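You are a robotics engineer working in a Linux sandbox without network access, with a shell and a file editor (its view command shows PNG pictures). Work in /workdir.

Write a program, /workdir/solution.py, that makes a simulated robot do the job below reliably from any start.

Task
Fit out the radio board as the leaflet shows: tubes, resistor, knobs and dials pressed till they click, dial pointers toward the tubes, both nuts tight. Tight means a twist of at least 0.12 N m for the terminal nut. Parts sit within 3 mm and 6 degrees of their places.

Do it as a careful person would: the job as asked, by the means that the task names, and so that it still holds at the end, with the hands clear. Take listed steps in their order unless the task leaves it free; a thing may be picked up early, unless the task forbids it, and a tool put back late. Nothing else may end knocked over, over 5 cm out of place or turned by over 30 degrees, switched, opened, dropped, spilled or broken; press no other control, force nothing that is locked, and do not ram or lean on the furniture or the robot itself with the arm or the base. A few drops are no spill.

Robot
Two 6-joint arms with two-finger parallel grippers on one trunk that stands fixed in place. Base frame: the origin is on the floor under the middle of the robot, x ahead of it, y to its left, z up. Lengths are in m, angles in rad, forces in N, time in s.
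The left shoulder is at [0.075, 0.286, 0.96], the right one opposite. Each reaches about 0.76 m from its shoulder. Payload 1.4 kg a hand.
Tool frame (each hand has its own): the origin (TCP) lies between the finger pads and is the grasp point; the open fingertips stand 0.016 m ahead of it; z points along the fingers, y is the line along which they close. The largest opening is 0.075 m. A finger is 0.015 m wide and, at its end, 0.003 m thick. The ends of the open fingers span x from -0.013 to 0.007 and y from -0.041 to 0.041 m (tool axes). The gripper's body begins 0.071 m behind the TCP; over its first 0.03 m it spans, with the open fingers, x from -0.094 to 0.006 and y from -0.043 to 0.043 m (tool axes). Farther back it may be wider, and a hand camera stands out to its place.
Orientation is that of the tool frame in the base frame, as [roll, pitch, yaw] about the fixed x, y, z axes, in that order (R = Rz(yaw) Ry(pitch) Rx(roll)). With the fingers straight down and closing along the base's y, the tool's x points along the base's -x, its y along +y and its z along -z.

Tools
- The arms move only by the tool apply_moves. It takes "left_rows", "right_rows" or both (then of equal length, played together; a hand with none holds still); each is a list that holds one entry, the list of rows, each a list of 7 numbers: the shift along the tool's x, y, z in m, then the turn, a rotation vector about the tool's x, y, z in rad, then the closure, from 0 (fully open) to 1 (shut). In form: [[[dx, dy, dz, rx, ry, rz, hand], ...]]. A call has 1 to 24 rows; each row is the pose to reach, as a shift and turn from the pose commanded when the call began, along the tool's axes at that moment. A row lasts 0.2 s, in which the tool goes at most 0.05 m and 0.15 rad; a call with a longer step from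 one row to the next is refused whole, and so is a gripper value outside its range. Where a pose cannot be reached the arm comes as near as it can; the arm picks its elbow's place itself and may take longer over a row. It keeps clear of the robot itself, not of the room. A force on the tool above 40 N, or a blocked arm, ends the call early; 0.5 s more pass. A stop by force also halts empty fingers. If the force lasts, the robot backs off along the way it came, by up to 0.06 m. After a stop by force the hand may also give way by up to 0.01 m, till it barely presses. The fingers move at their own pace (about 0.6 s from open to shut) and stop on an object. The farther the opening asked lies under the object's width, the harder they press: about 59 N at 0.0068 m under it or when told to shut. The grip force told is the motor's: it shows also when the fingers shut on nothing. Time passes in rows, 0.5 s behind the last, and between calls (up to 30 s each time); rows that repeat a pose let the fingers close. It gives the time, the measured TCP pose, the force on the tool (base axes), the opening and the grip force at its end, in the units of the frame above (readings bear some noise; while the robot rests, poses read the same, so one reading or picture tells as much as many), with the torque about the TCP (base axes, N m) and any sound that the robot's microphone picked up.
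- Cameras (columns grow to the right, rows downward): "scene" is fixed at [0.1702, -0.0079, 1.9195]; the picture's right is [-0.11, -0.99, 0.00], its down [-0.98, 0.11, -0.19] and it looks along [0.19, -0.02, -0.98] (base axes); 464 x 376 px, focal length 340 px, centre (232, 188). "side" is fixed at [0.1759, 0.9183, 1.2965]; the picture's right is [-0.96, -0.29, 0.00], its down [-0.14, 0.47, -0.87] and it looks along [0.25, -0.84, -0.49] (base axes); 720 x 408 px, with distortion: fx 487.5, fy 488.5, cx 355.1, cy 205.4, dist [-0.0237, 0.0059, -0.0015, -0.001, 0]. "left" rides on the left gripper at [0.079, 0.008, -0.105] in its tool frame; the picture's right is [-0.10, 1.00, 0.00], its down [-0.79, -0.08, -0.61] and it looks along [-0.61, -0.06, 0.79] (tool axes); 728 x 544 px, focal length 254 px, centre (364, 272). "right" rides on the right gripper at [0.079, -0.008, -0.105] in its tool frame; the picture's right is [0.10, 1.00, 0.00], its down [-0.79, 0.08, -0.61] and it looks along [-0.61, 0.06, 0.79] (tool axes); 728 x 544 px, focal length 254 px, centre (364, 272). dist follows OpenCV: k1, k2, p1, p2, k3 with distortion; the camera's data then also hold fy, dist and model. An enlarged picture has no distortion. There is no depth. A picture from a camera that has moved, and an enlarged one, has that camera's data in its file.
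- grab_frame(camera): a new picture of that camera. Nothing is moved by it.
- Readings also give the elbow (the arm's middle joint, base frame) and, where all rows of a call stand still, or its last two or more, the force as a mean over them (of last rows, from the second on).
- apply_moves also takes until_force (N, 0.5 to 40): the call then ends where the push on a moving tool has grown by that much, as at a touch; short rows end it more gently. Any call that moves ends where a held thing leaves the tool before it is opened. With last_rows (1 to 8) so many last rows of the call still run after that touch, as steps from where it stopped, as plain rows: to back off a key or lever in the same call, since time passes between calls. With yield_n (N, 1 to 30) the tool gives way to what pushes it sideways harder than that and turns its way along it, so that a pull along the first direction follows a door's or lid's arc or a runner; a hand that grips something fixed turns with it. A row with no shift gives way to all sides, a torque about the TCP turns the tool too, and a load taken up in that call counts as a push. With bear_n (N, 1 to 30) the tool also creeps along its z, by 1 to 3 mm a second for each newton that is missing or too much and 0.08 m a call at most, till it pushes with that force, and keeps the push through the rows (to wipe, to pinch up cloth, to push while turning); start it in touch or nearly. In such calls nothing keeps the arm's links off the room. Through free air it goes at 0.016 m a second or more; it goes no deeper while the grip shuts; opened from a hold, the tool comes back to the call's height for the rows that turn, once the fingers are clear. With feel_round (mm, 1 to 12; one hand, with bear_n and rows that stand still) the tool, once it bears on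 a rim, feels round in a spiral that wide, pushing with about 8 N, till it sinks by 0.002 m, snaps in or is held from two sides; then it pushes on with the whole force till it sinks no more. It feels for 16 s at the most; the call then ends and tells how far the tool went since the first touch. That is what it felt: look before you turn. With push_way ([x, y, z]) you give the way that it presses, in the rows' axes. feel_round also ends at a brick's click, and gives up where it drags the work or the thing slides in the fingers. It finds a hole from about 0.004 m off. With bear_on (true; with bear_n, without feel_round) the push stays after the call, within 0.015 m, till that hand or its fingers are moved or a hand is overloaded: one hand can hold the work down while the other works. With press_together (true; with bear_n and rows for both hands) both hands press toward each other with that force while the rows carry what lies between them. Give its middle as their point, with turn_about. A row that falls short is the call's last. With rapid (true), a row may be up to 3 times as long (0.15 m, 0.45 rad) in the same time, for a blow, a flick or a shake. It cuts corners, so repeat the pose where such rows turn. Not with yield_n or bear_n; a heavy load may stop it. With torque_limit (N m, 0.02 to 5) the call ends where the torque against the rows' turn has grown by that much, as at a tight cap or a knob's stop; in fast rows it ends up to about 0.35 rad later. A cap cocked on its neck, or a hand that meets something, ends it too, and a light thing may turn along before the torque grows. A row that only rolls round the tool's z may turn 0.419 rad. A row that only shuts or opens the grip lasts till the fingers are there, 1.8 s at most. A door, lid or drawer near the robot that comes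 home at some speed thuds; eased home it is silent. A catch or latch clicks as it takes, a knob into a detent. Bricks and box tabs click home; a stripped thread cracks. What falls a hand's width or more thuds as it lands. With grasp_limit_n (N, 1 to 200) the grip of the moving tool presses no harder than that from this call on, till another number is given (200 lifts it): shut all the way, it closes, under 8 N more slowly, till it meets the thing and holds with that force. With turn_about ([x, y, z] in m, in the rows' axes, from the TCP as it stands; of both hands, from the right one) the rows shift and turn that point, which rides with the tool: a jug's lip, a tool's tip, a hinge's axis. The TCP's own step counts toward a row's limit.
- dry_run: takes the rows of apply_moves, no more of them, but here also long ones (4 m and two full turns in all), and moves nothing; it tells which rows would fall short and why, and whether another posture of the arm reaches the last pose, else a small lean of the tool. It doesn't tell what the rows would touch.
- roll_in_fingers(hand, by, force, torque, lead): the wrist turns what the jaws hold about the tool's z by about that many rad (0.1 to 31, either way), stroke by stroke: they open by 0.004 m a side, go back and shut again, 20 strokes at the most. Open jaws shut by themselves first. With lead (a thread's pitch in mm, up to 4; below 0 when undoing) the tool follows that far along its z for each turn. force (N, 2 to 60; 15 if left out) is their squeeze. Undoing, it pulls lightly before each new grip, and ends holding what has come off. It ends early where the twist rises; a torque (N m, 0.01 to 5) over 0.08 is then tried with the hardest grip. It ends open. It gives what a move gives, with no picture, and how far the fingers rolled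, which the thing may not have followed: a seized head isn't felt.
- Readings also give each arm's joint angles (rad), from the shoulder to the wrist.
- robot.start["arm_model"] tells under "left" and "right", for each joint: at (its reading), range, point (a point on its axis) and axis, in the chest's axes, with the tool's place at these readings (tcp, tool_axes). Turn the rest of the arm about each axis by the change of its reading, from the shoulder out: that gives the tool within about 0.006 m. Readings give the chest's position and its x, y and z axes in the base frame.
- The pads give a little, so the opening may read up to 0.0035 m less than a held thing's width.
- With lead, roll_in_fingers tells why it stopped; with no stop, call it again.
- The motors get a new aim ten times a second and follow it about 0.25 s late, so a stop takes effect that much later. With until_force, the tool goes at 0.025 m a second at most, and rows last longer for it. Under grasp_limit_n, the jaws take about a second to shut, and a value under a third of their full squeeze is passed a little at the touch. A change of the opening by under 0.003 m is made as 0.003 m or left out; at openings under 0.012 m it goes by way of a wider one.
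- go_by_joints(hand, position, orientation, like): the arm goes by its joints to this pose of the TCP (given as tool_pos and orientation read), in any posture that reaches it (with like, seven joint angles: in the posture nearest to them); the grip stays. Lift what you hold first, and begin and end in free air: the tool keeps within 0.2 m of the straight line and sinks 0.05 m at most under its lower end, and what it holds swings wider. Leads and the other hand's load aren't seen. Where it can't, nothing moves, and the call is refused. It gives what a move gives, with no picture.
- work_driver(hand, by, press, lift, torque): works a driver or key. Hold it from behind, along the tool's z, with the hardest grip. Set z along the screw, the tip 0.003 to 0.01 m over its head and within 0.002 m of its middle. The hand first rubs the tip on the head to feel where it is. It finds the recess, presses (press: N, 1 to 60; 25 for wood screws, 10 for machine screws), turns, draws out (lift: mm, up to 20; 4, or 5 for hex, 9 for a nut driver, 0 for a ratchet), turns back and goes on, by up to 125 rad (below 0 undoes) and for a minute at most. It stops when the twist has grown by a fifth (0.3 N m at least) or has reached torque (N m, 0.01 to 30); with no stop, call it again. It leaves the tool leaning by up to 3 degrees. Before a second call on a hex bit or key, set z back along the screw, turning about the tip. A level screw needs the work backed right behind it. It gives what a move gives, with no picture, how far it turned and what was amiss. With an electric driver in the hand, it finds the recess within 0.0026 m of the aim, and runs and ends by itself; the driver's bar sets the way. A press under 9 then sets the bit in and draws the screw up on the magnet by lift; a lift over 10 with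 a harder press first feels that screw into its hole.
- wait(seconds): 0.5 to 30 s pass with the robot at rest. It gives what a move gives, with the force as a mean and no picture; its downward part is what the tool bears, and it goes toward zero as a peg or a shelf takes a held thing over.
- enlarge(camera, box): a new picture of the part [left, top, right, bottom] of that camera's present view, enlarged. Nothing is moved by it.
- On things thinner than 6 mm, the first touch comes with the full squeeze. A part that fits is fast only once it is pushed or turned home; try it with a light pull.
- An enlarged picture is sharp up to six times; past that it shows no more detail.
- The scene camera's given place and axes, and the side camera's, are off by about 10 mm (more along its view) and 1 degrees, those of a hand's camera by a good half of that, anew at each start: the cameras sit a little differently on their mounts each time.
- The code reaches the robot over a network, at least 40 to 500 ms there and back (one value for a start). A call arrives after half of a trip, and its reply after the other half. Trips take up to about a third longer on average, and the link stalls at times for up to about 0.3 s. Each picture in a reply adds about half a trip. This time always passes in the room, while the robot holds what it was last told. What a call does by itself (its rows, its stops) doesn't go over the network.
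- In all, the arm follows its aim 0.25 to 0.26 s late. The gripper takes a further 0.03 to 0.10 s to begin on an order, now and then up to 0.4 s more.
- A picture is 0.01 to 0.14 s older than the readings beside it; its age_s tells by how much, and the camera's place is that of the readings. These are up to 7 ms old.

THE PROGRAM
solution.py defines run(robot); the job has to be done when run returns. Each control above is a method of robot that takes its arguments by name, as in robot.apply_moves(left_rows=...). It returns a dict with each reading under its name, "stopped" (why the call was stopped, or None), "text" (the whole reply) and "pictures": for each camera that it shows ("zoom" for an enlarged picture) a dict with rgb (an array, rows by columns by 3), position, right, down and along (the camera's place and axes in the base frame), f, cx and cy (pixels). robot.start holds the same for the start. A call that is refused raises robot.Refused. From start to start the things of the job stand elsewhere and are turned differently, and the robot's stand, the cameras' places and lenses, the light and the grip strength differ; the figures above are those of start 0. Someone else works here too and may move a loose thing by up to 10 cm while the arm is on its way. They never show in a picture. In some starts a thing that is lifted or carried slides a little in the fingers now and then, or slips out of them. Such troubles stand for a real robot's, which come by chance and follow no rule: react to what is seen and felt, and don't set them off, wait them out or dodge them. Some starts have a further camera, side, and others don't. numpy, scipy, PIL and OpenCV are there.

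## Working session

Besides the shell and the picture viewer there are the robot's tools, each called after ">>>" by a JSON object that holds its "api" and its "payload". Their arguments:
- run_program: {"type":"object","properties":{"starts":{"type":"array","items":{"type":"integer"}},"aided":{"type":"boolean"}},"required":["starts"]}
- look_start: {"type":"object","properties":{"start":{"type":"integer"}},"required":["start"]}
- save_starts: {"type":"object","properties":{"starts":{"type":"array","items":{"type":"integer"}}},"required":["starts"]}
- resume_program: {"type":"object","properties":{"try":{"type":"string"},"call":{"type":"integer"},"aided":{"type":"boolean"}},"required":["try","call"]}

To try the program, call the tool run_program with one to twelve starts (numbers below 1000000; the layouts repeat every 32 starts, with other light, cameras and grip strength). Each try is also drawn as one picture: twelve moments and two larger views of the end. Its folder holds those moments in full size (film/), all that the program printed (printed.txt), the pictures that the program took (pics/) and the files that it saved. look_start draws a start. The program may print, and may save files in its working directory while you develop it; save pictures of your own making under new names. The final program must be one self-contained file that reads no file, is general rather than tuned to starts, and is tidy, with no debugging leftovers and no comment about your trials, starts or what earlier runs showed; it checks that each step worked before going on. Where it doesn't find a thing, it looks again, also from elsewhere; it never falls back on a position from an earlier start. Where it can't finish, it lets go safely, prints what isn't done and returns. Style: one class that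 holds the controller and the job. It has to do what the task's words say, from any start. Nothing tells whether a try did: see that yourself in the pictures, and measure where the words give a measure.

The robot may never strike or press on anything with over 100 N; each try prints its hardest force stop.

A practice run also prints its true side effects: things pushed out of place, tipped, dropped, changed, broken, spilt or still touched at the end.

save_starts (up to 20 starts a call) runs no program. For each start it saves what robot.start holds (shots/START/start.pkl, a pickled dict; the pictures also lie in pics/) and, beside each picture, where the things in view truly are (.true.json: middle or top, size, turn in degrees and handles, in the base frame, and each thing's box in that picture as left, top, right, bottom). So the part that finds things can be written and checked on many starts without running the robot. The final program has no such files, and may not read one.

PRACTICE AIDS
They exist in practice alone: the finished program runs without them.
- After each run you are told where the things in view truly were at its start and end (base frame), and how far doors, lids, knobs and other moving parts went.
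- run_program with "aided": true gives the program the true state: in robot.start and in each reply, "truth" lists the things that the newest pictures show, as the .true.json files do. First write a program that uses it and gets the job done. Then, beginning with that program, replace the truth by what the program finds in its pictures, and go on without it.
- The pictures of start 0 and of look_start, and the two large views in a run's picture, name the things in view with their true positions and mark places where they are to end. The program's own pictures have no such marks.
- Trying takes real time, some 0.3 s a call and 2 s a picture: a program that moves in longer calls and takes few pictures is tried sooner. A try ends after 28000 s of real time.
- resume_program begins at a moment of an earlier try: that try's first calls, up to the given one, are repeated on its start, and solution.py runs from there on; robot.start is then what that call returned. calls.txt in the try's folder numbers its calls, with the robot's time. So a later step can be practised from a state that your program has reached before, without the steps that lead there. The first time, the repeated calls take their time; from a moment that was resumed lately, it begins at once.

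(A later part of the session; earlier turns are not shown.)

View /workdir/tmp/m.png

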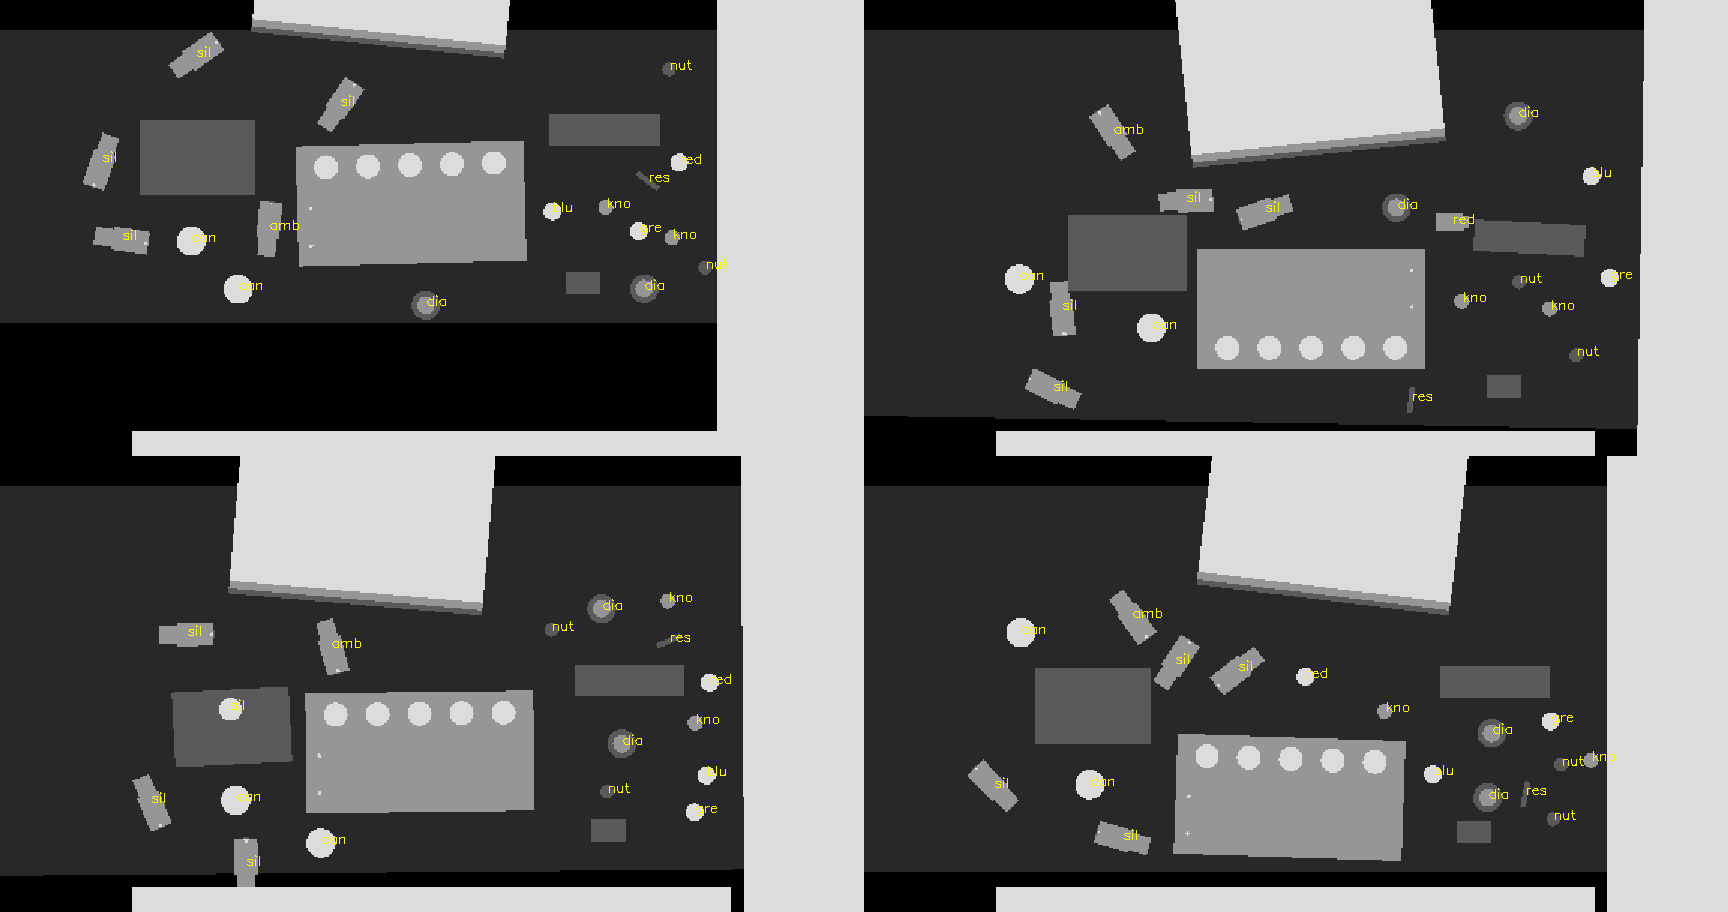

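```bash
cd /workdir && cat mk.sh && wc src/*.py dev/full.py dev/s1.py && cat src/a_head.py src/b_model.py
```

```text
#!/bin/bash
# mk.sh NAME [checkpoint.pkl]
cd /workdir; cat src/[a-y]_*.py dev/tap.py > solution.py
python - "$2" >> solution.py <<'P'
import sys,base64,zlib
print('CHECKPOINT =',repr(base64.b64encode(zlib.compress(open(sys.argv[1],'rb').read())).decode() if sys.argv[1] else ''))
P
cat "dev/$1.py" >> solution.py; python -m py_compile solution.py
   174    940   6487 src/a_head.py
   541   4062  29202 src/b_model.py
   160   1213   8849 src/b_search.py
   236   1365  12784 src/c_control.py
   238   1774  15424 src/d_plan.py
   156   1085   9238 src/e_find.py
   253   1554  13122 src/f_handle.py
   130    574   5663 src/g_job.py
    31    172   1497 dev/full.py
    50    230   3657 dev/s1.py
  1969  12969 105923 total
"""Fit out the breadboard radio in the order of its leaflet.

Both arms calibrate themselves on the board's markings, find the loose parts
with the hand cameras and fit them one by one under visual control.
Poses are 4x4 matrices in the base frame and may come in batches.
"""
from contextlib import suppress
from types import SimpleNamespace

import cv2
import numpy as np
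from scipy.optimize import least_squares
from scipy.spatial.transform import Rotation

MM = 1e-3
DEG = np.pi / 180
X, Y, Z = 0, 1, 2


def turn(axis, angle):
    """Pose turned about one coordinate axis."""
    angle = np.asarray(angle, float)
    pose = np.tile(np.eye(4), angle.shape + (1, 1))
    i, j = (axis + 1) % 3, (axis + 2) % 3
    pose[..., i, i] = pose[..., j, j] = np.cos(angle)
    pose[..., j, i] = np.sin(angle)
    pose[..., i, j] = -np.sin(angle)
    return pose


def shift(x=0.0, y=0.0, z=0.0):
    """Pose moved along the coordinate axes."""
    offset = np.stack(np.broadcast_arrays(x, y, z), -1)
    pose = np.tile(np.eye(4), offset.shape[:-1] + (1, 1))
    pose[..., :3, 3] = offset
    return pose


def invert(pose):
    inverse = np.array(pose)
    inverse[..., :3, :3] = np.swapaxes(pose[..., :3, :3], -1, -2)
    inverse[..., :3, 3:] = -inverse[..., :3, :3] @ pose[..., :3, 3:]
    return inverse


def to_pose(step):
    """Pose from a shift followed by a rotation vector."""
    step = np.asarray(step, float)
    pose = shift(step[..., 0], step[..., 1], step[..., 2])
    pose[..., :3, :3] = Rotation.from_rotvec(step[..., 3:]).as_matrix()
    return pose


def to_step(pose):
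    return np.concatenate([pose[..., :3, 3], Rotation.from_matrix(pose[..., :3, :3]).as_rotvec()], -1)


def carry(pose, points):
    """Points of a frame, seen from the frame that the pose is given in."""
    return points @ np.swapaxes(pose[..., :3, :3], -1, -2) + pose[..., None, :3, 3]


def length(vectors):
    return np.linalg.norm(vectors, axis=-1)


def unit(vectors):
    return vectors / (length(vectors)[..., None] + 1e-12)


def grid(*axes):
    """All combinations of the given values, as one flat array for each axis."""
    return [values.ravel() for values in np.meshgrid(*axes, indexing="ij")]


def wrap(angle, period=2 * np.pi):
    return (angle + period / 2) % period - period / 2


def first_of(entry):
    return entry[0]


def is_upright(pose):
    return pose[2, 2] > 0.7


def heading_of(pose):
    return np.arctan2(pose[1, 0], pose[0, 0])


def pointing(heading, lean, roll=0.0):
    """Tool orientation: fingers down, leaning toward a heading, camera behind them."""
    return turn(Z, heading) @ turn(Y, np.pi - np.asarray(lean)) @ turn(Z, roll)


# The robot. Each joint is given by its axis and its offset from the joint before.
SIDE = {"left": 1, "right": -1}
OTHER = {"left": "right", "right": "left"}
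JOINTS = ((Z, shift()), (Y, shift(0.02)), (Y, shift(z=0.264)),
          (Y, shift(-0.06, 0, 0.245)), (X, shift(z=0.074)), (Z, shift()))
FLANGE = shift(0.044, 0, 0.1663)
LOWEST = np.array([-2.5, -1.5, 0.36, -1.51, -1.51, -2.03])
HIGHEST = np.array([2.5, 2.0, 2.95, 1.51, 1.51, 2.03])
STIFFNESS = np.array([80.0, 80.0, 80.0, 10.0, 10.0, 10.0])
FRICTION_LAG = np.array([0.15, 0.4, 0.3, 0.25, 0.2, 0.2]) * DEG
JOINT_STEP = np.array([0.14, 0.14, 0.16, 0.25, 0.25, 0.3])
RUN_UP = np.array([0.7, 1.2, 1.0, 1.6, 1.6, 1.6]) * DEG
MASSES = ((1, 1.47, (0, 0, 0.132)), (2, 0.98, (-0.03, 0, 0.122)), (3, 0.47, (0, 0, 0.037)),
          (4, 0.4, (0, 0, 0.03)), (5, 0.7, (0.009, 0, 0.086)))
MOUNT = {"left": to_pose([0.0794, 0.0077, -0.1045, -0.4964, -0.5473, 1.6020]),
         "right": to_pose([0.0791, -0.0077, -0.1040, -0.5332, -0.4845, 1.4156])}
OPENING = 0.075
FINGERTIP = (0, 0, 11 * MM)
FREE = (0, 0, 0)
PARKED = np.array([0, -0.29, 2.0, 1.44, 0, 0])
# Spread of an arm's errors: joint offsets, sag, foot pose and camera mount.
ARM_SPREAD = np.r_[0.01, 0.02, 0.02, 0.05, 0.05, 0.05, 1e-6, 0.001, 0.002, 0.006, 0.015, 1e-6,
                   [0.004] * 3, 0.015, 0.02, 0.002, [0.005] * 3, [0.008] * 3]
# Corners (x, z, thickness) of a finger and (x, y, z) of the gripper's body.
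FINGER = np.array([(6, 16, 3), (-7, 16, 3), (6, -10, 8), (6, -45, 21), (6, -62, 21),
                   (-67, -36, 12), (-100, -52, 21), (-100, -62, 21)]) * MM
BODY = np.array(grid((-96, 7), (-46, 46), (-60, -90))).T * MM


def outward(hand, x, y):
    """Heading from an arm's foot to a place."""
    return np.arctan2(y - 0.3 * SIDE[hand], x - 0.06)


def chain(angles):
    """Frames of the six joints and of the tool, seen from the arm's foot."""
    frames = [np.eye(4)]
    for k, (axis, offset) in enumerate(JOINTS):
        frames.append(frames[-1] @ offset @ turn(axis, angles[..., k]))
    return frames[1:] + [frames[-1] @ FLANGE]


def solve_chain(pose):
    """Joint angles, elbow up, for a tool pose seen from the arm's foot; NaN out of reach."""
    wrist = pose @ invert(FLANGE)
    swing = np.arctan2(wrist[..., 1, 3], wrist[..., 0, 3])
    wrist = turn(Z, -swing) @ wrist
    pitch = np.arctan2(wrist[..., 0, 2], wrist[..., 2, 2]) % (2 * np.pi)
    out = wrist[..., 0, 3] - 0.02 - 0.074 * np.sin(pitch)
    up = wrist[..., 2, 3] - 0.074 * np.cos(pitch)
    upper, fore = 0.264, np.hypot(0.06, 0.245)
    cosine = (out ** 2 + up ** 2 - upper ** 2 - fore ** 2) / (2 * upper * fore)
    bend = np.where(abs(cosine) < 1, np.arccos(np.clip(cosine, -1, 1)), np.nan)
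    shoulder = np.arctan2(out, up) - np.arctan2(fore * np.sin(bend), upper + fore * cosine)
    elbow = bend + np.arctan2(0.06, 0.245)
    return np.stack([swing, shoulder, elbow, pitch - shoulder - elbow, -np.arcsin(np.clip(wrist[..., 1, 2], -1, 1)),
                     np.arctan2(wrist[..., 1, 0], wrist[..., 1, 1])], -1)


def joint_torques(frames, point, force, joints=6):
    """Torques that a force at a point puts on the first joints."""
    torques = np.zeros(point.shape[:-1] + (6,))
    for k in range(joints):
        moment = np.cross(point - frames[k][..., :3, 3], force)
        torques[..., k] = (moment * frames[k][..., :3, JOINTS[k][0]]).sum(-1)
    return torques


def weight_torques(angles):
    frames = chain(angles)
    return sum(joint_torques(frames, (frames[k] @ np.r_[centre, 1])[..., :3], (0, 0, -9.81 * mass), k + 1)
               for k, mass, centre in MASSES)


def finger_corners(width):
    """Corners of both fingers in the tool frame."""
    x, z, thickness = np.vstack([FINGER, FINGER * (1, 1, 0)]).T
    return [np.c_[x, side * (width / 2 + thickness), z] for side in (-1, 1)]


# Colours are square roots of RGB. Shiny surfaces take any colour, so they have none.
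BLACK, WHITE, CREAM = (0.25, 0.25, 0.25), (0.95, 0.92, 0.88), (0.9, 0.85, 0.72)
MAHOGANY = (0.55, 0.42, 0.38)
BRASS, AMBER, COPPER, YELLOW = (0.72, 0.58, 0.3), (0.82, 0.56, 0.25), (0.75, 0.45, 0.28), (0.95, 0.8, 0.3)
GREEN, RED, BLUE = (0.42, 0.65, 0.42), (0.8, 0.38, 0.36), (0.42, 0.52, 0.78)
SHINY = (np.nan,) * 3


def turned(*outline):
    """Solid of revolution from nodes (radius mm, height mm, colour up to the next node)."""
    outline = outline if outline[0][1] == outline[1][1] else ((0, *outline[0][1:]), *outline)
    nodes = np.array([node[:2] for node in outline]) * MM
    return SimpleNamespace(nodes=nodes, colours=np.array([node[2] for node in outline[:-1]]),
                           radius=nodes[:, 0].max(), height=nodes[:, 1].max())


def outer_radius(solid, heights):
    rising = solid.nodes[:solid.nodes[:, 1].argmax() + 1]
    return np.interp(heights, rising[:, 1], rising[:, 0], left=0, right=0)


def is_hidden(solid, points, eye):
    sight = points[:, None] + unit(eye - points)[:, None] * np.geomspace(0.002, 0.08, 14)[:, None]
    return (length(sight[..., :2]) < outer_radius(solid, sight[..., 2]) - 0.3 * MM).any(1)


def solid_edges(solid, eye, backdrop, spacing=2 * MM):
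    """Visible edges of a turned solid as rows of point, tangent and contrast (right minus left)."""
    nodes, colours = solid.nodes, solid.colours
    slopes = np.diff(nodes, axis=0)
    normals = unit(slopes[:, ::-1] * (1, -1))
    distance, bearing = np.hypot(eye[0], eye[1]), np.arctan2(eye[1], eye[0])
    rows = [np.zeros((0, 9))]
    for k in range(1, len(slopes)):
        radius, height = nodes[k]
        angle = np.linspace(0, 2 * np.pi, max(8, int(2 * np.pi * radius / spacing)), endpoint=False)
        below, above = normals[k - 1:k + 1] @ [distance * np.cos(angle - bearing) - radius,
                                               np.full_like(angle, eye[2] - height)] > 0
        convex = slopes[k - 1, 0] * slopes[k, 1] > slopes[k - 1, 1] * slopes[k, 0]
        painted = not np.array_equal(colours[k - 1], colours[k], equal_nan=True)
        contrast = np.where(below[:, None], colours[k - 1], backdrop) - np.where(above[:, None], colours[k], backdrop)
        tangent = np.c_[-np.sin(angle), np.cos(angle), 0 * angle]
        ring = np.c_[radius * np.cos(angle), radius * np.sin(angle), height + 0 * angle, tangent, contrast]
        rows.append(ring[(below & above & painted) | ((below != above) & convex)])
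    for k in np.flatnonzero(normals[:, 0] > 0.1):
        cosine = normals[k] @ (nodes[k] - (0, eye[2])) / (normals[k, 0] * distance + 1e-12)
        count = round(length(slopes[k]) / spacing)
        if abs(cosine) < 1 and count:
            radius, height = (nodes[k] + (np.arange(count)[:, None] + 0.5) / count * slopes[k]).T
            for side in (-1, 1):
                angle = bearing + side * np.arccos(cosine)
                out = np.array([np.cos(angle), np.sin(angle)])
                shared = np.r_[side * unit(np.r_[slopes[k, 0] * out, slopes[k, 1]]), backdrop - colours[k]]
                rows.append(np.c_[radius[:, None] * out, height, np.tile(shared, (count, 1))])
    edges = np.vstack(rows)
    return edges[~is_hidden(solid, edges[:, :3], eye)]


def outline_edges(corners, contrast, count=3):
    """Edges of a flat mark whose corners (mm) run counter-clockwise; contrast is outside minus inside."""
    corners = np.array(corners, float) * MM
    sides = np.roll(corners, -1, 0) - corners
    return np.array([np.r_[corner + side * share, unit(side), contrast] for corner, side in zip(corners, sides)
                     for share in np.linspace(0, 1, count + 2)[1:-1] if length(side) > 2 * MM])


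def carry_edges(pose, edges):
    return np.c_[carry(pose, edges[:, :3]), edges[:, 3:6] @ pose[:3, :3].T, edges[:, 6:]]


# The board. Its frame lies in the middle of its top, x along it, y toward the tubes.
TABLE = 0.74
BOARD_TOP = 0.0243
SOCKETS = [(x, 64) for x in (-140, -70, 0, 70, 140)]
COIL_PLACES = [(-105, 0), (0, 0), (105, 0)]
SHAFTS = [(-113, -70), (113, -70), (-50, -62), (50, -62)]
POSTS = [(-168, -4), (-168, -66)]
CLIPS = (159.7, -35.8)
SOCKET = turned((22.8, 0, BLACK), (22.8, 3.3, BLACK), (21.6, 4.5, BLACK), (18.7, 4.5, SHINY), (18.7, 19.7, CREAM),
                (15.3, 19.7, BLACK), (15.3, 4, BLACK))
SHAFT = turned((8.3, 0, SHINY), (8.3, 2.6, WHITE), (7.8, 3.3, WHITE), (3, 3.3, BRASS), (3, 12.9, BRASS), (1.7, 14.4, BRASS),
               (0, 14.4, BRASS))
POST = turned((8.9, 0, BLACK), (8.9, 6.5, BLACK), (8, 7.5, BLACK), (2.8, 7.5, BRASS), (2.8, 17, BRASS), (1.9, 18.6, BRASS),
              (0, 18.6, BRASS))
COIL_BASE = {colour: turned((20.7, 0, CREAM), (20.8, 7.5, CREAM), (19.2, 9.7, CREAM), (18.2, 9.7, colour),
                            (13.5, 9.7, CREAM), (0, 9.7, CREAM)) for colour in (GREEN, RED, BLUE)}
PIN_HOLE = turned((4, 9.7, CREAM), (2.5, 9.7, BLACK), (0, 9.7, BLACK))
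FIXTURES = ([(SOCKET, x, y) for x, y in SOCKETS] + [(SHAFT, x, y) for x, y in SHAFTS] + [(POST, x, y) for x, y in POSTS]
            + [(COIL_BASE[colour], x, y) for colour, (x, y) in zip((GREEN, RED, BLUE), COIL_PLACES)]
            + [(PIN_HOLE, x + pin, y) for x, y in COIL_PLACES for pin in (-8, 8)])
PRINT = np.subtract(MAHOGANY, WHITE)
POINTER_MARK = outline_edges([(0, 24.2, 0), (4, 32.8, 0), (-4, 32.8, 0)], PRINT)
TICK_MARK = outline_edges([(0.4, 26.5, 0), (0.4, 30, 0), (-0.4, 30, 0), (-0.4, 26.5, 0)], PRINT, 1)
MARKS = np.vstack([carry_edges(shift(x * MM, -62 * MM) @ turn(Z, 15 * DEG * k), TICK_MARK if k else POINTER_MARK)
                   for x in (-50, 50) for k in range(-5, 6)])


def board_edges(eye):
    return np.vstack([MARKS] + [carry_edges(shift(x * MM, y * MM), solid_edges(
        solid, eye - (x * MM, y * MM, 0), MAHOGANY, 4 * MM)) for solid, x, y in FIXTURES])


def project(view, points):
    """Picture coordinates of points; those behind the camera land far outside."""
    local = (points - view.pose[:3, 3]) @ view.pose[:3, :3]
    return local[..., :2] / np.maximum(local[..., 2:], 1e-4) * view.focal + view.centre - 0.5


def eye_in(view, pose):
    return (invert(pose) @ view.pose[:, 3])[:3]


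def sample(image, pixels):
    pixels = np.clip(pixels, -9, 9999).astype(np.float32)
    return cv2.remap(image, pixels[..., 0], pixels[..., 1], cv2.INTER_LINEAR)


def blur(image, sigma):
    return cv2.GaussianBlur(image, (0, 0), sigma)


def blurred(view, sigma):
    """The view's image, smoothed by about so many pixels."""
    level = round(2 * np.log2(max(sigma, 0.7)))
    if level not in view.smoothed:
        view.smoothed[level] = blur(view.image, 2 ** (level / 2))
    return view.smoothed[level]


def hide(view, points):
    """Mark what the hull of these points covers in the view as not to be used."""
    if ((points - view.pose[:3, 3]) @ view.pose[:3, 2]).min() > 0.005:
        hull = cv2.convexHull(np.clip(project(view, points), -2e4, 2e4).astype(np.int32))
        cv2.fillConvexPoly(view.clear, hull, 0)
        cv2.polylines(view.clear, [hull], True, 0, int(view.focal / 40))


def find_edges(view, edges, pose, reach):
    """Look across each edge for steps in colour; rows of gradient, noise, three offsets and their strengths."""
    rays = edges[:, :3] - eye_in(view, pose)
    across = unit(np.cross(rays, edges[:, 3:6]))
    middle = project(view, carry(pose, edges[:, :3]))
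    stride = (project(view, carry(pose, edges[:, :3] + across * 1e-4)) - middle) * 1e4
    usable = sample(view.clear, middle[None])[0] == 255 if len(edges) else np.zeros(0, bool)
    if not usable.any():
        return np.zeros((0, 13))
    edges, across, middle, stride = edges[usable], across[usable], middle[usable], stride[usable]
    pixel = 1 / length(stride)
< truncated lines 345-461 >
...e tool pose of an arm with these errors at these motor angles."""
    bent = angles + errors[:6] + errors[6:12] * weight_torques(angles)
    return foot_pose(hand, errors) @ chain(bent)[-1]


def foot_pose(hand, errors):
    return shift(0.06, 0.3 * SIDE[hand], 0.96) @ to_pose(errors[12:18])


def camera_mount(hand, errors):
    return MOUNT[hand] @ to_pose(errors[18:24])


NO_ERRORS = np.zeros(24)


def block(pose, half_x, half_y, bottom, top, radius=0.0):
    """Obstacle: an upright box in the pose's frame, widened by a radius; a cylinder where the box is thin."""
    return invert(pose @ shift(z=(bottom + top) / 2)), np.array([half_x, half_y, (top - bottom) / 2]), radius


def distance_to(obstacles, points):
    """Distance from each point to the table or the nearest obstacle; those far from it are left out."""
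    flat = points.reshape(-1, 3)
    columns, nearest = np.ascontiguousarray(flat.T, np.float32), flat[:, 2] - TABLE
    for inverse, half, radius in obstacles:
        centre = -inverse[:3, 3] @ inverse[:3, :3]
        reach = half @ abs(inverse[:3, :3]) + radius + 0.05
        near = np.flatnonzero(columns[2] < np.float32(centre[2] + reach[2]))
        for axis in (Y, X):
            near = near[abs(columns[axis, near] - centre[axis]) < reach[axis]]
        if len(near):
            x, y, z = abs(inverse[:3, :3] @ columns[:, near] + inverse[:3, 3:]) - half[:, None]
            side = np.hypot(np.maximum(x, 0), np.maximum(y, 0)) + np.minimum(np.maximum(x, y), 0) - radius
            outside = np.hypot(np.maximum(side, 0), np.maximum(z, 0))
            nearest[near] = np.minimum(nearest[near], outside + np.minimum(np.maximum(side, z), 0))
    return nearest.reshape(points.shape[:-1])


# Balls that cover a finger (x, z, radius) and the rest of the hand (x, y, z, radius).
FINGER_BALLS = np.array([
    (4.5, 14.5, 1.6), (-5.5, 14.5, 1.6), (4, 8, 2.2), (-12, 7, 2.2), (3, 0, 3), (-7, 0, 3), (-19, 0, 3), (2, -9, 4),
    (-12, -11, 4), (-28, -9, 4), (1, -20, 5.5), (-19, -23, 6), (-38, -19, 5), (-1, -33, 8), (-30, -36, 8),
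    (-52, -31, 6), (-4, -51, 11), (-25, -52, 11), (-48, -50, 11), (-70, -48, 10), (-91, -55, 10)]) * MM
HAND_BALLS = np.array(
    [(x, y, -75, 18) for x in (-80, -44, -8) for y in (-32, 0, 32)] + [(-44, 0, z, 34) for z in (-105, -135, -166)]
    + [(-84, 0, -100, 18), (0, 0, -113, 12), (28, 0, -114, 12), (56, 0, -115, 14), (88, 0, -117, 23)]) * MM
LINK_BALLS = {3: np.array([(0, 0, 0, 42), (-55, 0, 74, 38), (-55, 0, 35, 32)]) * MM,
              2: np.array([(-60, 0, 185, 34), (-60, 0, 125, 34)]) * MM}


def hand_balls(width):
    x, z, radius = FINGER_BALLS.T
    return np.vstack([np.c_[x, side * (width / 2 + radius), z, radius] for side in (-1, 1)] + [HAND_BALLS])


def place_block(pose, item):
    return item[0] @ invert(pose), item[1], item[2]


def peg(x, y, radius, top, bottom=0):
    return block(shift(x * MM, y * MM), 0, 0, bottom * MM, top * MM, radius * MM)


CLIP_BLOCKS = [block(shift((CLIPS[0] + x) * MM, (CLIPS[1] + y) * MM), 2.9 * MM, half * MM, 0, top * MM)
               for x in (-17, 17) for y, half, top in ((-6.8, 1.4, 13.2), (6.8, 1.4, 13.2), (0, 8, 7.5))]
BOARD_BLOCKS = ([block(shift(), 0.19, 0.1, -BOARD_TOP, 0)] + CLIP_BLOCKS
                + [peg(x, y, 20, 20) for x, y in SOCKETS] + [peg(x, y, 21.5, 10) for x, y in COIL_PLACES]
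                + [peg(x, y, 3, 14.5) for x, y in SHAFTS] + [peg(x, y, 3, 18.6) for x, y in POSTS]
                + [peg(x, y, 9, 7.5) for x, y in POSTS])


# The parts. Their frames lie in the middle of their feet, z along their axes.
def kind(name, solid, bands, grip, looks, rests, extras=(), marks=np.zeros((0, 9)), period=0.0):
    """A kind of part, covered by bands and held by its grip band; each is radius, bottom and top in mm.

    Extras are further solids with their x in mm. The period is the turn after which it looks the same.
    """
    balls = [(0, 0, height, radius) for radius, bottom, top in bands for height in
             np.linspace(bottom + min(radius, top - bottom) / 2, top - min(radius, top - bottom) / 2, 3)]
    return SimpleNamespace(name=name, solid=solid, extras=extras, marks=marks, period=period, grip=np.array(grip) * MM,
                           looks=looks, rests=rests,
                           blocks=[peg(0, 0, radius, top, bottom) for radius, bottom, top in bands],
                           balls=np.array(balls) * MM, height=bands[-1][2] * MM, radius=max(bands)[0] * MM)


def lying(middle, radius, tilt=90):
    """Rest pose of a part on its side, this far along its axis over the origin."""
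    return shift(z=radius * MM) @ turn(Y, tilt * DEG) @ shift(z=-middle * MM)


UPRIGHT, ON_PINS, IN_RACK, ANY_GREY = shift(), shift(), shift(z=5 * MM), "dark grey pale"


def tube(name, colour, tints):
    return kind(name, turned((14.3, 0, BLACK), (15, 0.8, BLACK), (15, 25, BLACK), (14.2, 25, colour), (19.1, 55, colour),
                             (19.1, 71, colour), (12.5, 84.5, colour), (6, 88.7, colour), (0, 90, colour)),
                [(15, 0, 30), (19.2, 30, 90)], (19.1, 55, 71),
                [(8, "dark grey"), (18, "dark grey"), (40, tints), (58, tints), (76, tints)], [lying(45, 18.2, 86), UPRIGHT, IN_RACK])


def coil(name, colour):
    return kind(name, turned((14.6, 9, BLACK), (14.6, 15.2, colour), (15, 15.8, colour), (15, 48.4, colour),
                             (14.6, 48.9, BLACK), (14.6, 54.6, BLACK), (13.2, 56, BLACK), (11.6, 56, colour), (0, 56, colour)),
                [(10, 0, 9), (15, 9, 56)], (15, 20, 54), [(along, name.split()[0]) for along in (23, 32, 41)],
                [ON_PINS, lying(32, 15)], [(PIN, -8), (PIN, 8)], period=np.pi)


PIN = turned((1, 0, SHINY), (2, 1.8, SHINY), (2, 9, SHINY))
DIAL_MARKS = np.vstack([
    outline_edges([(0, 13, 24.3), (-4.7, -7.2, 24.3), (4.7, -7.2, 24.3)], np.subtract(BLACK, WHITE), 10),
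    outline_edges([(0.6, 16, 6.8), (0.6, 23, 3.4), (-0.6, 23, 3.4), (-0.6, 16, 6.8)], np.subtract(BLACK, WHITE))])
# The kinds that are easiest to tell come first.
KINDS = {k.name: k for k in (
    coil("green coil", GREEN), coil("red coil", RED), coil("blue coil", BLUE), tube("amber tube", AMBER, "amber"),
    kind("can", turned((24.5, 0, COPPER), (24.3, 63.5, COPPER), (23.7, 65.3, COPPER), (22, 66, COPPER), (0, 66, COPPER)),
         [(24.5, 0, 66)], (24.5, 15, 63), [(8, "copper"), (30, "copper amber"), (60, "copper amber pale grey")], [UPRIGHT]),
    kind("dial", turned((24, 0, BLACK), (24, 2.5, BLACK), (14.7, 7, BLACK), (14.7, 21.5, BLACK), (14, 23.3, BLACK),
                        (12.2, 24, BLACK), (0, 24, BLACK)), [(24, 0, 4), (19, 0, 6), (14.7, 6, 24)], (15, 8, 22),
         [(9, "dark grey")], [UPRIGHT], marks=DIAL_MARKS, period=2 * np.pi),
    tube("silvered tube", SHINY, ANY_GREY),
    kind("knob", turned((12.45, 0, CREAM), (12.4, 17, CREAM), (11.4, 18.8, CREAM), (9.7, 19.5, CREAM), (0, 19.5, CREAM)),
         [(12.5, 0, 19.5)], (12.5, 2, 17.5), [(9, "pale grey"), (17, "pale grey")], [UPRIGHT]),
    kind("nut", turned((7.8, 0, BRASS), (7.8, 4.5, BRASS), (11.3, 4.5, BRASS), (11.3, 12, BRASS), (10.6, 13, BRASS),
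                       (3.3, 13, BLACK), (3.3, 0, BLACK)), [(11.5, 0, 13)], (11.4, 4.5, 13),
         [(9, "yellow amber pale grey")], [UPRIGHT]),
    kind("resistor", turned((5, 0, SHINY), (5, 7.2, YELLOW), (5, 36.8, SHINY), (5, 44, SHINY), (0, 44, SHINY)),
         [(5, 0, 44)], (5, 10, 34), [(3, ANY_GREY), (12, "yellow"), (22, "yellow"), (32, "yellow"), (41, ANY_GREY)],
         [lying(22, 5)]))}


def telling_edges(kind_of_part, eye):
    """Visible edges that tell how a part is spun about its axis."""
    edges = np.vstack([kind_of_part.marks] + [carry_edges(shift(x * MM), solid_edges(
        solid, eye - (x * MM, 0, 0), np.array(SHINY), 0.75 * MM)) for solid, x in kind_of_part.extras])
    return edges[~is_hidden(kind_of_part.solid, edges[:, :3], eye)]


def part_edges(kind_of_part, eye):
    return np.vstack([solid_edges(kind_of_part.solid, eye, np.array(SHINY), 1.5 * MM), telling_edges(kind_of_part, eye)])


def find_spin(view, kind_of_part, pose):
    """By how much the spin at which a part's pins or marks show best beats any other, and the pose so spun."""
    spins = np.arange(-kind_of_part.period / 2, kind_of_part.period / 2, 3 * DEG)
    scores = np.zeros(len(spins))
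    for k, spun in enumerate(pose @ turn(Z, spins)):
        found = find_edges(view, telling_edges(kind_of_part, eye_in(view, spun)), spun, 0.6 * MM)
        near = np.exp(-0.5 * (found[:, 7:10] / (2 * found[:, 6:7])) ** 2)
        scores[k] = ((found[:, 10:] * near).max(1) - 0.2).sum()
    best = scores.argmax()
    apart = abs(wrap(spins - spins[best], kind_of_part.period)) > 25 * DEG
    return scores[best] - max(scores[apart].max(), 0), pose @ turn(Z, spins[best])


# The flat face of a finger: rows (a, b, c) of a x + b z < c.
PAD = np.array([(1, 0, 5 * MM), (0, 1, 15 * MM), (0, -1, 8 * MM), (-1, 0, 12 * MM), (-0.65, 0.76, 15.5 * MM)])


def to_grasps(kind_of_part, values):
    """Tool poses in a part's frame that close across its axis, and how much of its grip band lies on the pads.

    Values run from 0 to 1: the height in the band, the heading, the lean and the place on the pad.
    """
    _, bottom, top = kind_of_part.grip
    height, heading, lean, x, z = np.moveaxis(values, -1, 0)
    grasps = (shift(z=bottom + height * (top - bottom)) @ pointing(2 * np.pi * heading, 5.4 * lean - 2.7)
              @ shift((6 - 10 * x) * MM, 0, (4 - 18 * z) * MM))
    band = carry(invert(grasps), np.linspace((0, 0, bottom), (0, 0, top), 24))
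    return grasps, (band[..., ::2] @ PAD[:, :2].T < PAD[:, 2]).all(-1).mean(-1) * (top - bottom)


def to_touches(kind_of_part, pose, headings, leans, rolls):
    """Tool poses that lay a flat side of the shut fingertips on a part's far edge, and the way that side faces."""
    tools = pointing(headings, leans, rolls)
    across = np.c_[np.cos(rolls), -np.sin(rolls), 0 * rolls]
    facing = (tools[:, :3, :3] @ unit(across + abs(across[:, 1:2]) * (0, 0, 0.19))[..., None])[..., 0]
    radius, height = np.repeat(kind_of_part.solid.nodes, 36, 0).T
    angle = np.arange(len(radius)) * 10 * DEG
    surface = carry(pose, np.c_[radius * np.cos(angle), radius * np.sin(angle), height])
    depth = facing @ surface.T
    weights = np.exp((depth.min(1, keepdims=True) - depth) / (0.2 * MM))
    spots = (tools[:, :3, :3] @ (across * (6 * MM, 4 * MM, 0) + FINGERTIP)[..., None])[..., 0]
    tools[:, :3, 3] = weights @ surface / weights.sum(1, keepdims=True) - spots
    return tools, facing


def jaws(kind_of_part, gap):
    """Opening that leaves this gap on each side of a part."""
    return min(2 * (kind_of_part.grip[0] + gap), OPENING)


def corners_of(kind_of_part, pose, margin=0.0):
    reach = kind_of_part.radius + margin
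    return carry(pose, np.array(grid((-reach, reach), (-reach, reach), (-margin, kind_of_part.height + margin))).T)


def middle_of(kind_of_part, pose):
    return (pose @ (0, 0, kind_of_part.height / 2, 1))[..., :3]


def blocks_of(kind_of_part, pose):
    return [place_block(pose, item) for item in kind_of_part.blocks]


def square_round(point, half):
    return point + np.array(grid((-half, half), (-half, half), (0,))).T


def fit_part(view, kind_of_part, pose, information, reaches, slack=0.0):
    fit = fit_edges([view], lambda eye: part_edges(kind_of_part, eye), pose, information, reaches, slack)
    fit.pose = settle_spin(kind_of_part, fit.pose, pose)
    return fit


def reframe(information, pose):
    """Information about moves in an outer frame, restated for moves of a frame at this pose in it."""
    rotation = pose[:3, :3]
    change = np.block([[rotation, np.cross(pose[:3, 3], rotation.T).T], [np.zeros((3, 3)), rotation]])
    return change.T @ information @ change


def resting(kind_of_part, pose, across, up, tilt, yaw):
    """Prior for a part on a level top, from spreads (mm, degrees) about its middle in the room's axes."""
    return reframe(certainty(across, across, up, tilt, tilt, yaw), shift(*-middle_of(kind_of_part, pose)) @ pose)


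def block_points(item):
    """Points whose hull is a round obstacle."""
    inverse, half, radius = item
    angle, z = grid(np.arange(12) * np.pi / 6, (-half[2], half[2]))
    return carry(invert(inverse), np.c_[radius * np.cos(angle), radius * np.sin(angle), z])


def settle_spin(kind_of_part, pose, like):
    """The same pose, with a round part spun about its axis to be most like another."""
    return pose if kind_of_part.period else pose @ turn(Z, -heading_of(invert(like) @ pose))


def place(name, x, y, z, entry, snaps=False, unguided=None, above=0, pose=shift()):
    """Where a part belongs (mm); it meets its mount so much higher, and may have to start from farther above.

    Most mounts guide their part once it has entered. An unguided part is lowered by sight to the given height.
    """
    return SimpleNamespace(kind=KINDS[name], seat=shift(x * MM, y * MM, z * MM) @ pose, entry=entry * MM, snaps=snaps,
                           guided=unguided is None, lowered=(entry - 2 if unguided is None else unguided) * MM,
                           headroom=(max(entry, above) + 12) * MM)


ON_ITS_SIDE = turn(Y, np.pi / 2) @ shift(z=-KINDS["resistor"].height / 2)
PLACES = ([place("silvered tube", *SOCKETS[k], 5.7, 14, snaps=True) for k in (0, 1, 2, 4)]
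          + [place("amber tube", *SOCKETS[3], 5.7, 14, snaps=True)]
          + [place(colour + " coil", *spot, 1.2, 8.7) for colour, spot in zip(("green", "red", "blue"), COIL_PLACES)]
          + [place("can", *COIL_PLACES[k], 0, 9.7, unguided=-1, above=57) for k in (0, 2)]
          + [place("resistor", *CLIPS, 12.5, 5, snaps=True, unguided=3, pose=ON_ITS_SIDE)]
          + [place("nut", *spot, 13.2, 5.4) for spot in POSTS]
          + [place(name, *spot, 3.8, 10.6, snaps=True) for name, spot in zip(("knob", "knob", "dial", "dial"), SHAFTS)])
THREAD, PITCH, TWIST, NOTCHES = 6 * MM, 1 * MM, 0.2, 48
GAP, BACK_OFF, HOVER, LIFT = 6 * MM, 45 * MM, 6 * MM, 30 * MM
# Pushes that follow each other until a part clicks; those from the sides free one that jams.
PUSHES = ((0, 0, -13), (0, 0, -19), (0, 0, -25), (4, 0, -25), (0, 4, -25), (-4, 0, -25), (0, -4, -25), (0, 0, -31))
PLATFORM = block(shift(-0.1, 0), 0.26, 0.5, 0, 0.885)
# Tool places (x, y to the arm's side, heading, lean) that overlook the table, and the part of the picture to take.
OUTLOOKS = ((0.28, 0.14, -0.3, 0), (0.45, 0.06, -0.45, 0.4), (0.53, 0.26, -0.1, 0.42), (0.48, 0.32, 0.7, 0.3),
            (0.45, 0.3, 0, 0.15), (0.33, 0.33, 0.9, 0.05), (0.3, 0.3, 0.1, -0.1))
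WIDE = (110, 0, 618, 380)


def centred(grasp):
    """The grasp once the fingers have drawn the part's axis into the plane between them."""
    held = invert(grasp)
    axis, foot = held[:3, 2], held[:3, 3]
    level = unit(axis * (1, 0, 1))
    middle = foot - axis * (foot @ axis)
    return invert(shift(*middle * (1, 0, 1)) @ to_pose(np.r_[0, 0, 0, np.cross(axis, level)]) @ shift(*-middle) @ held)
```

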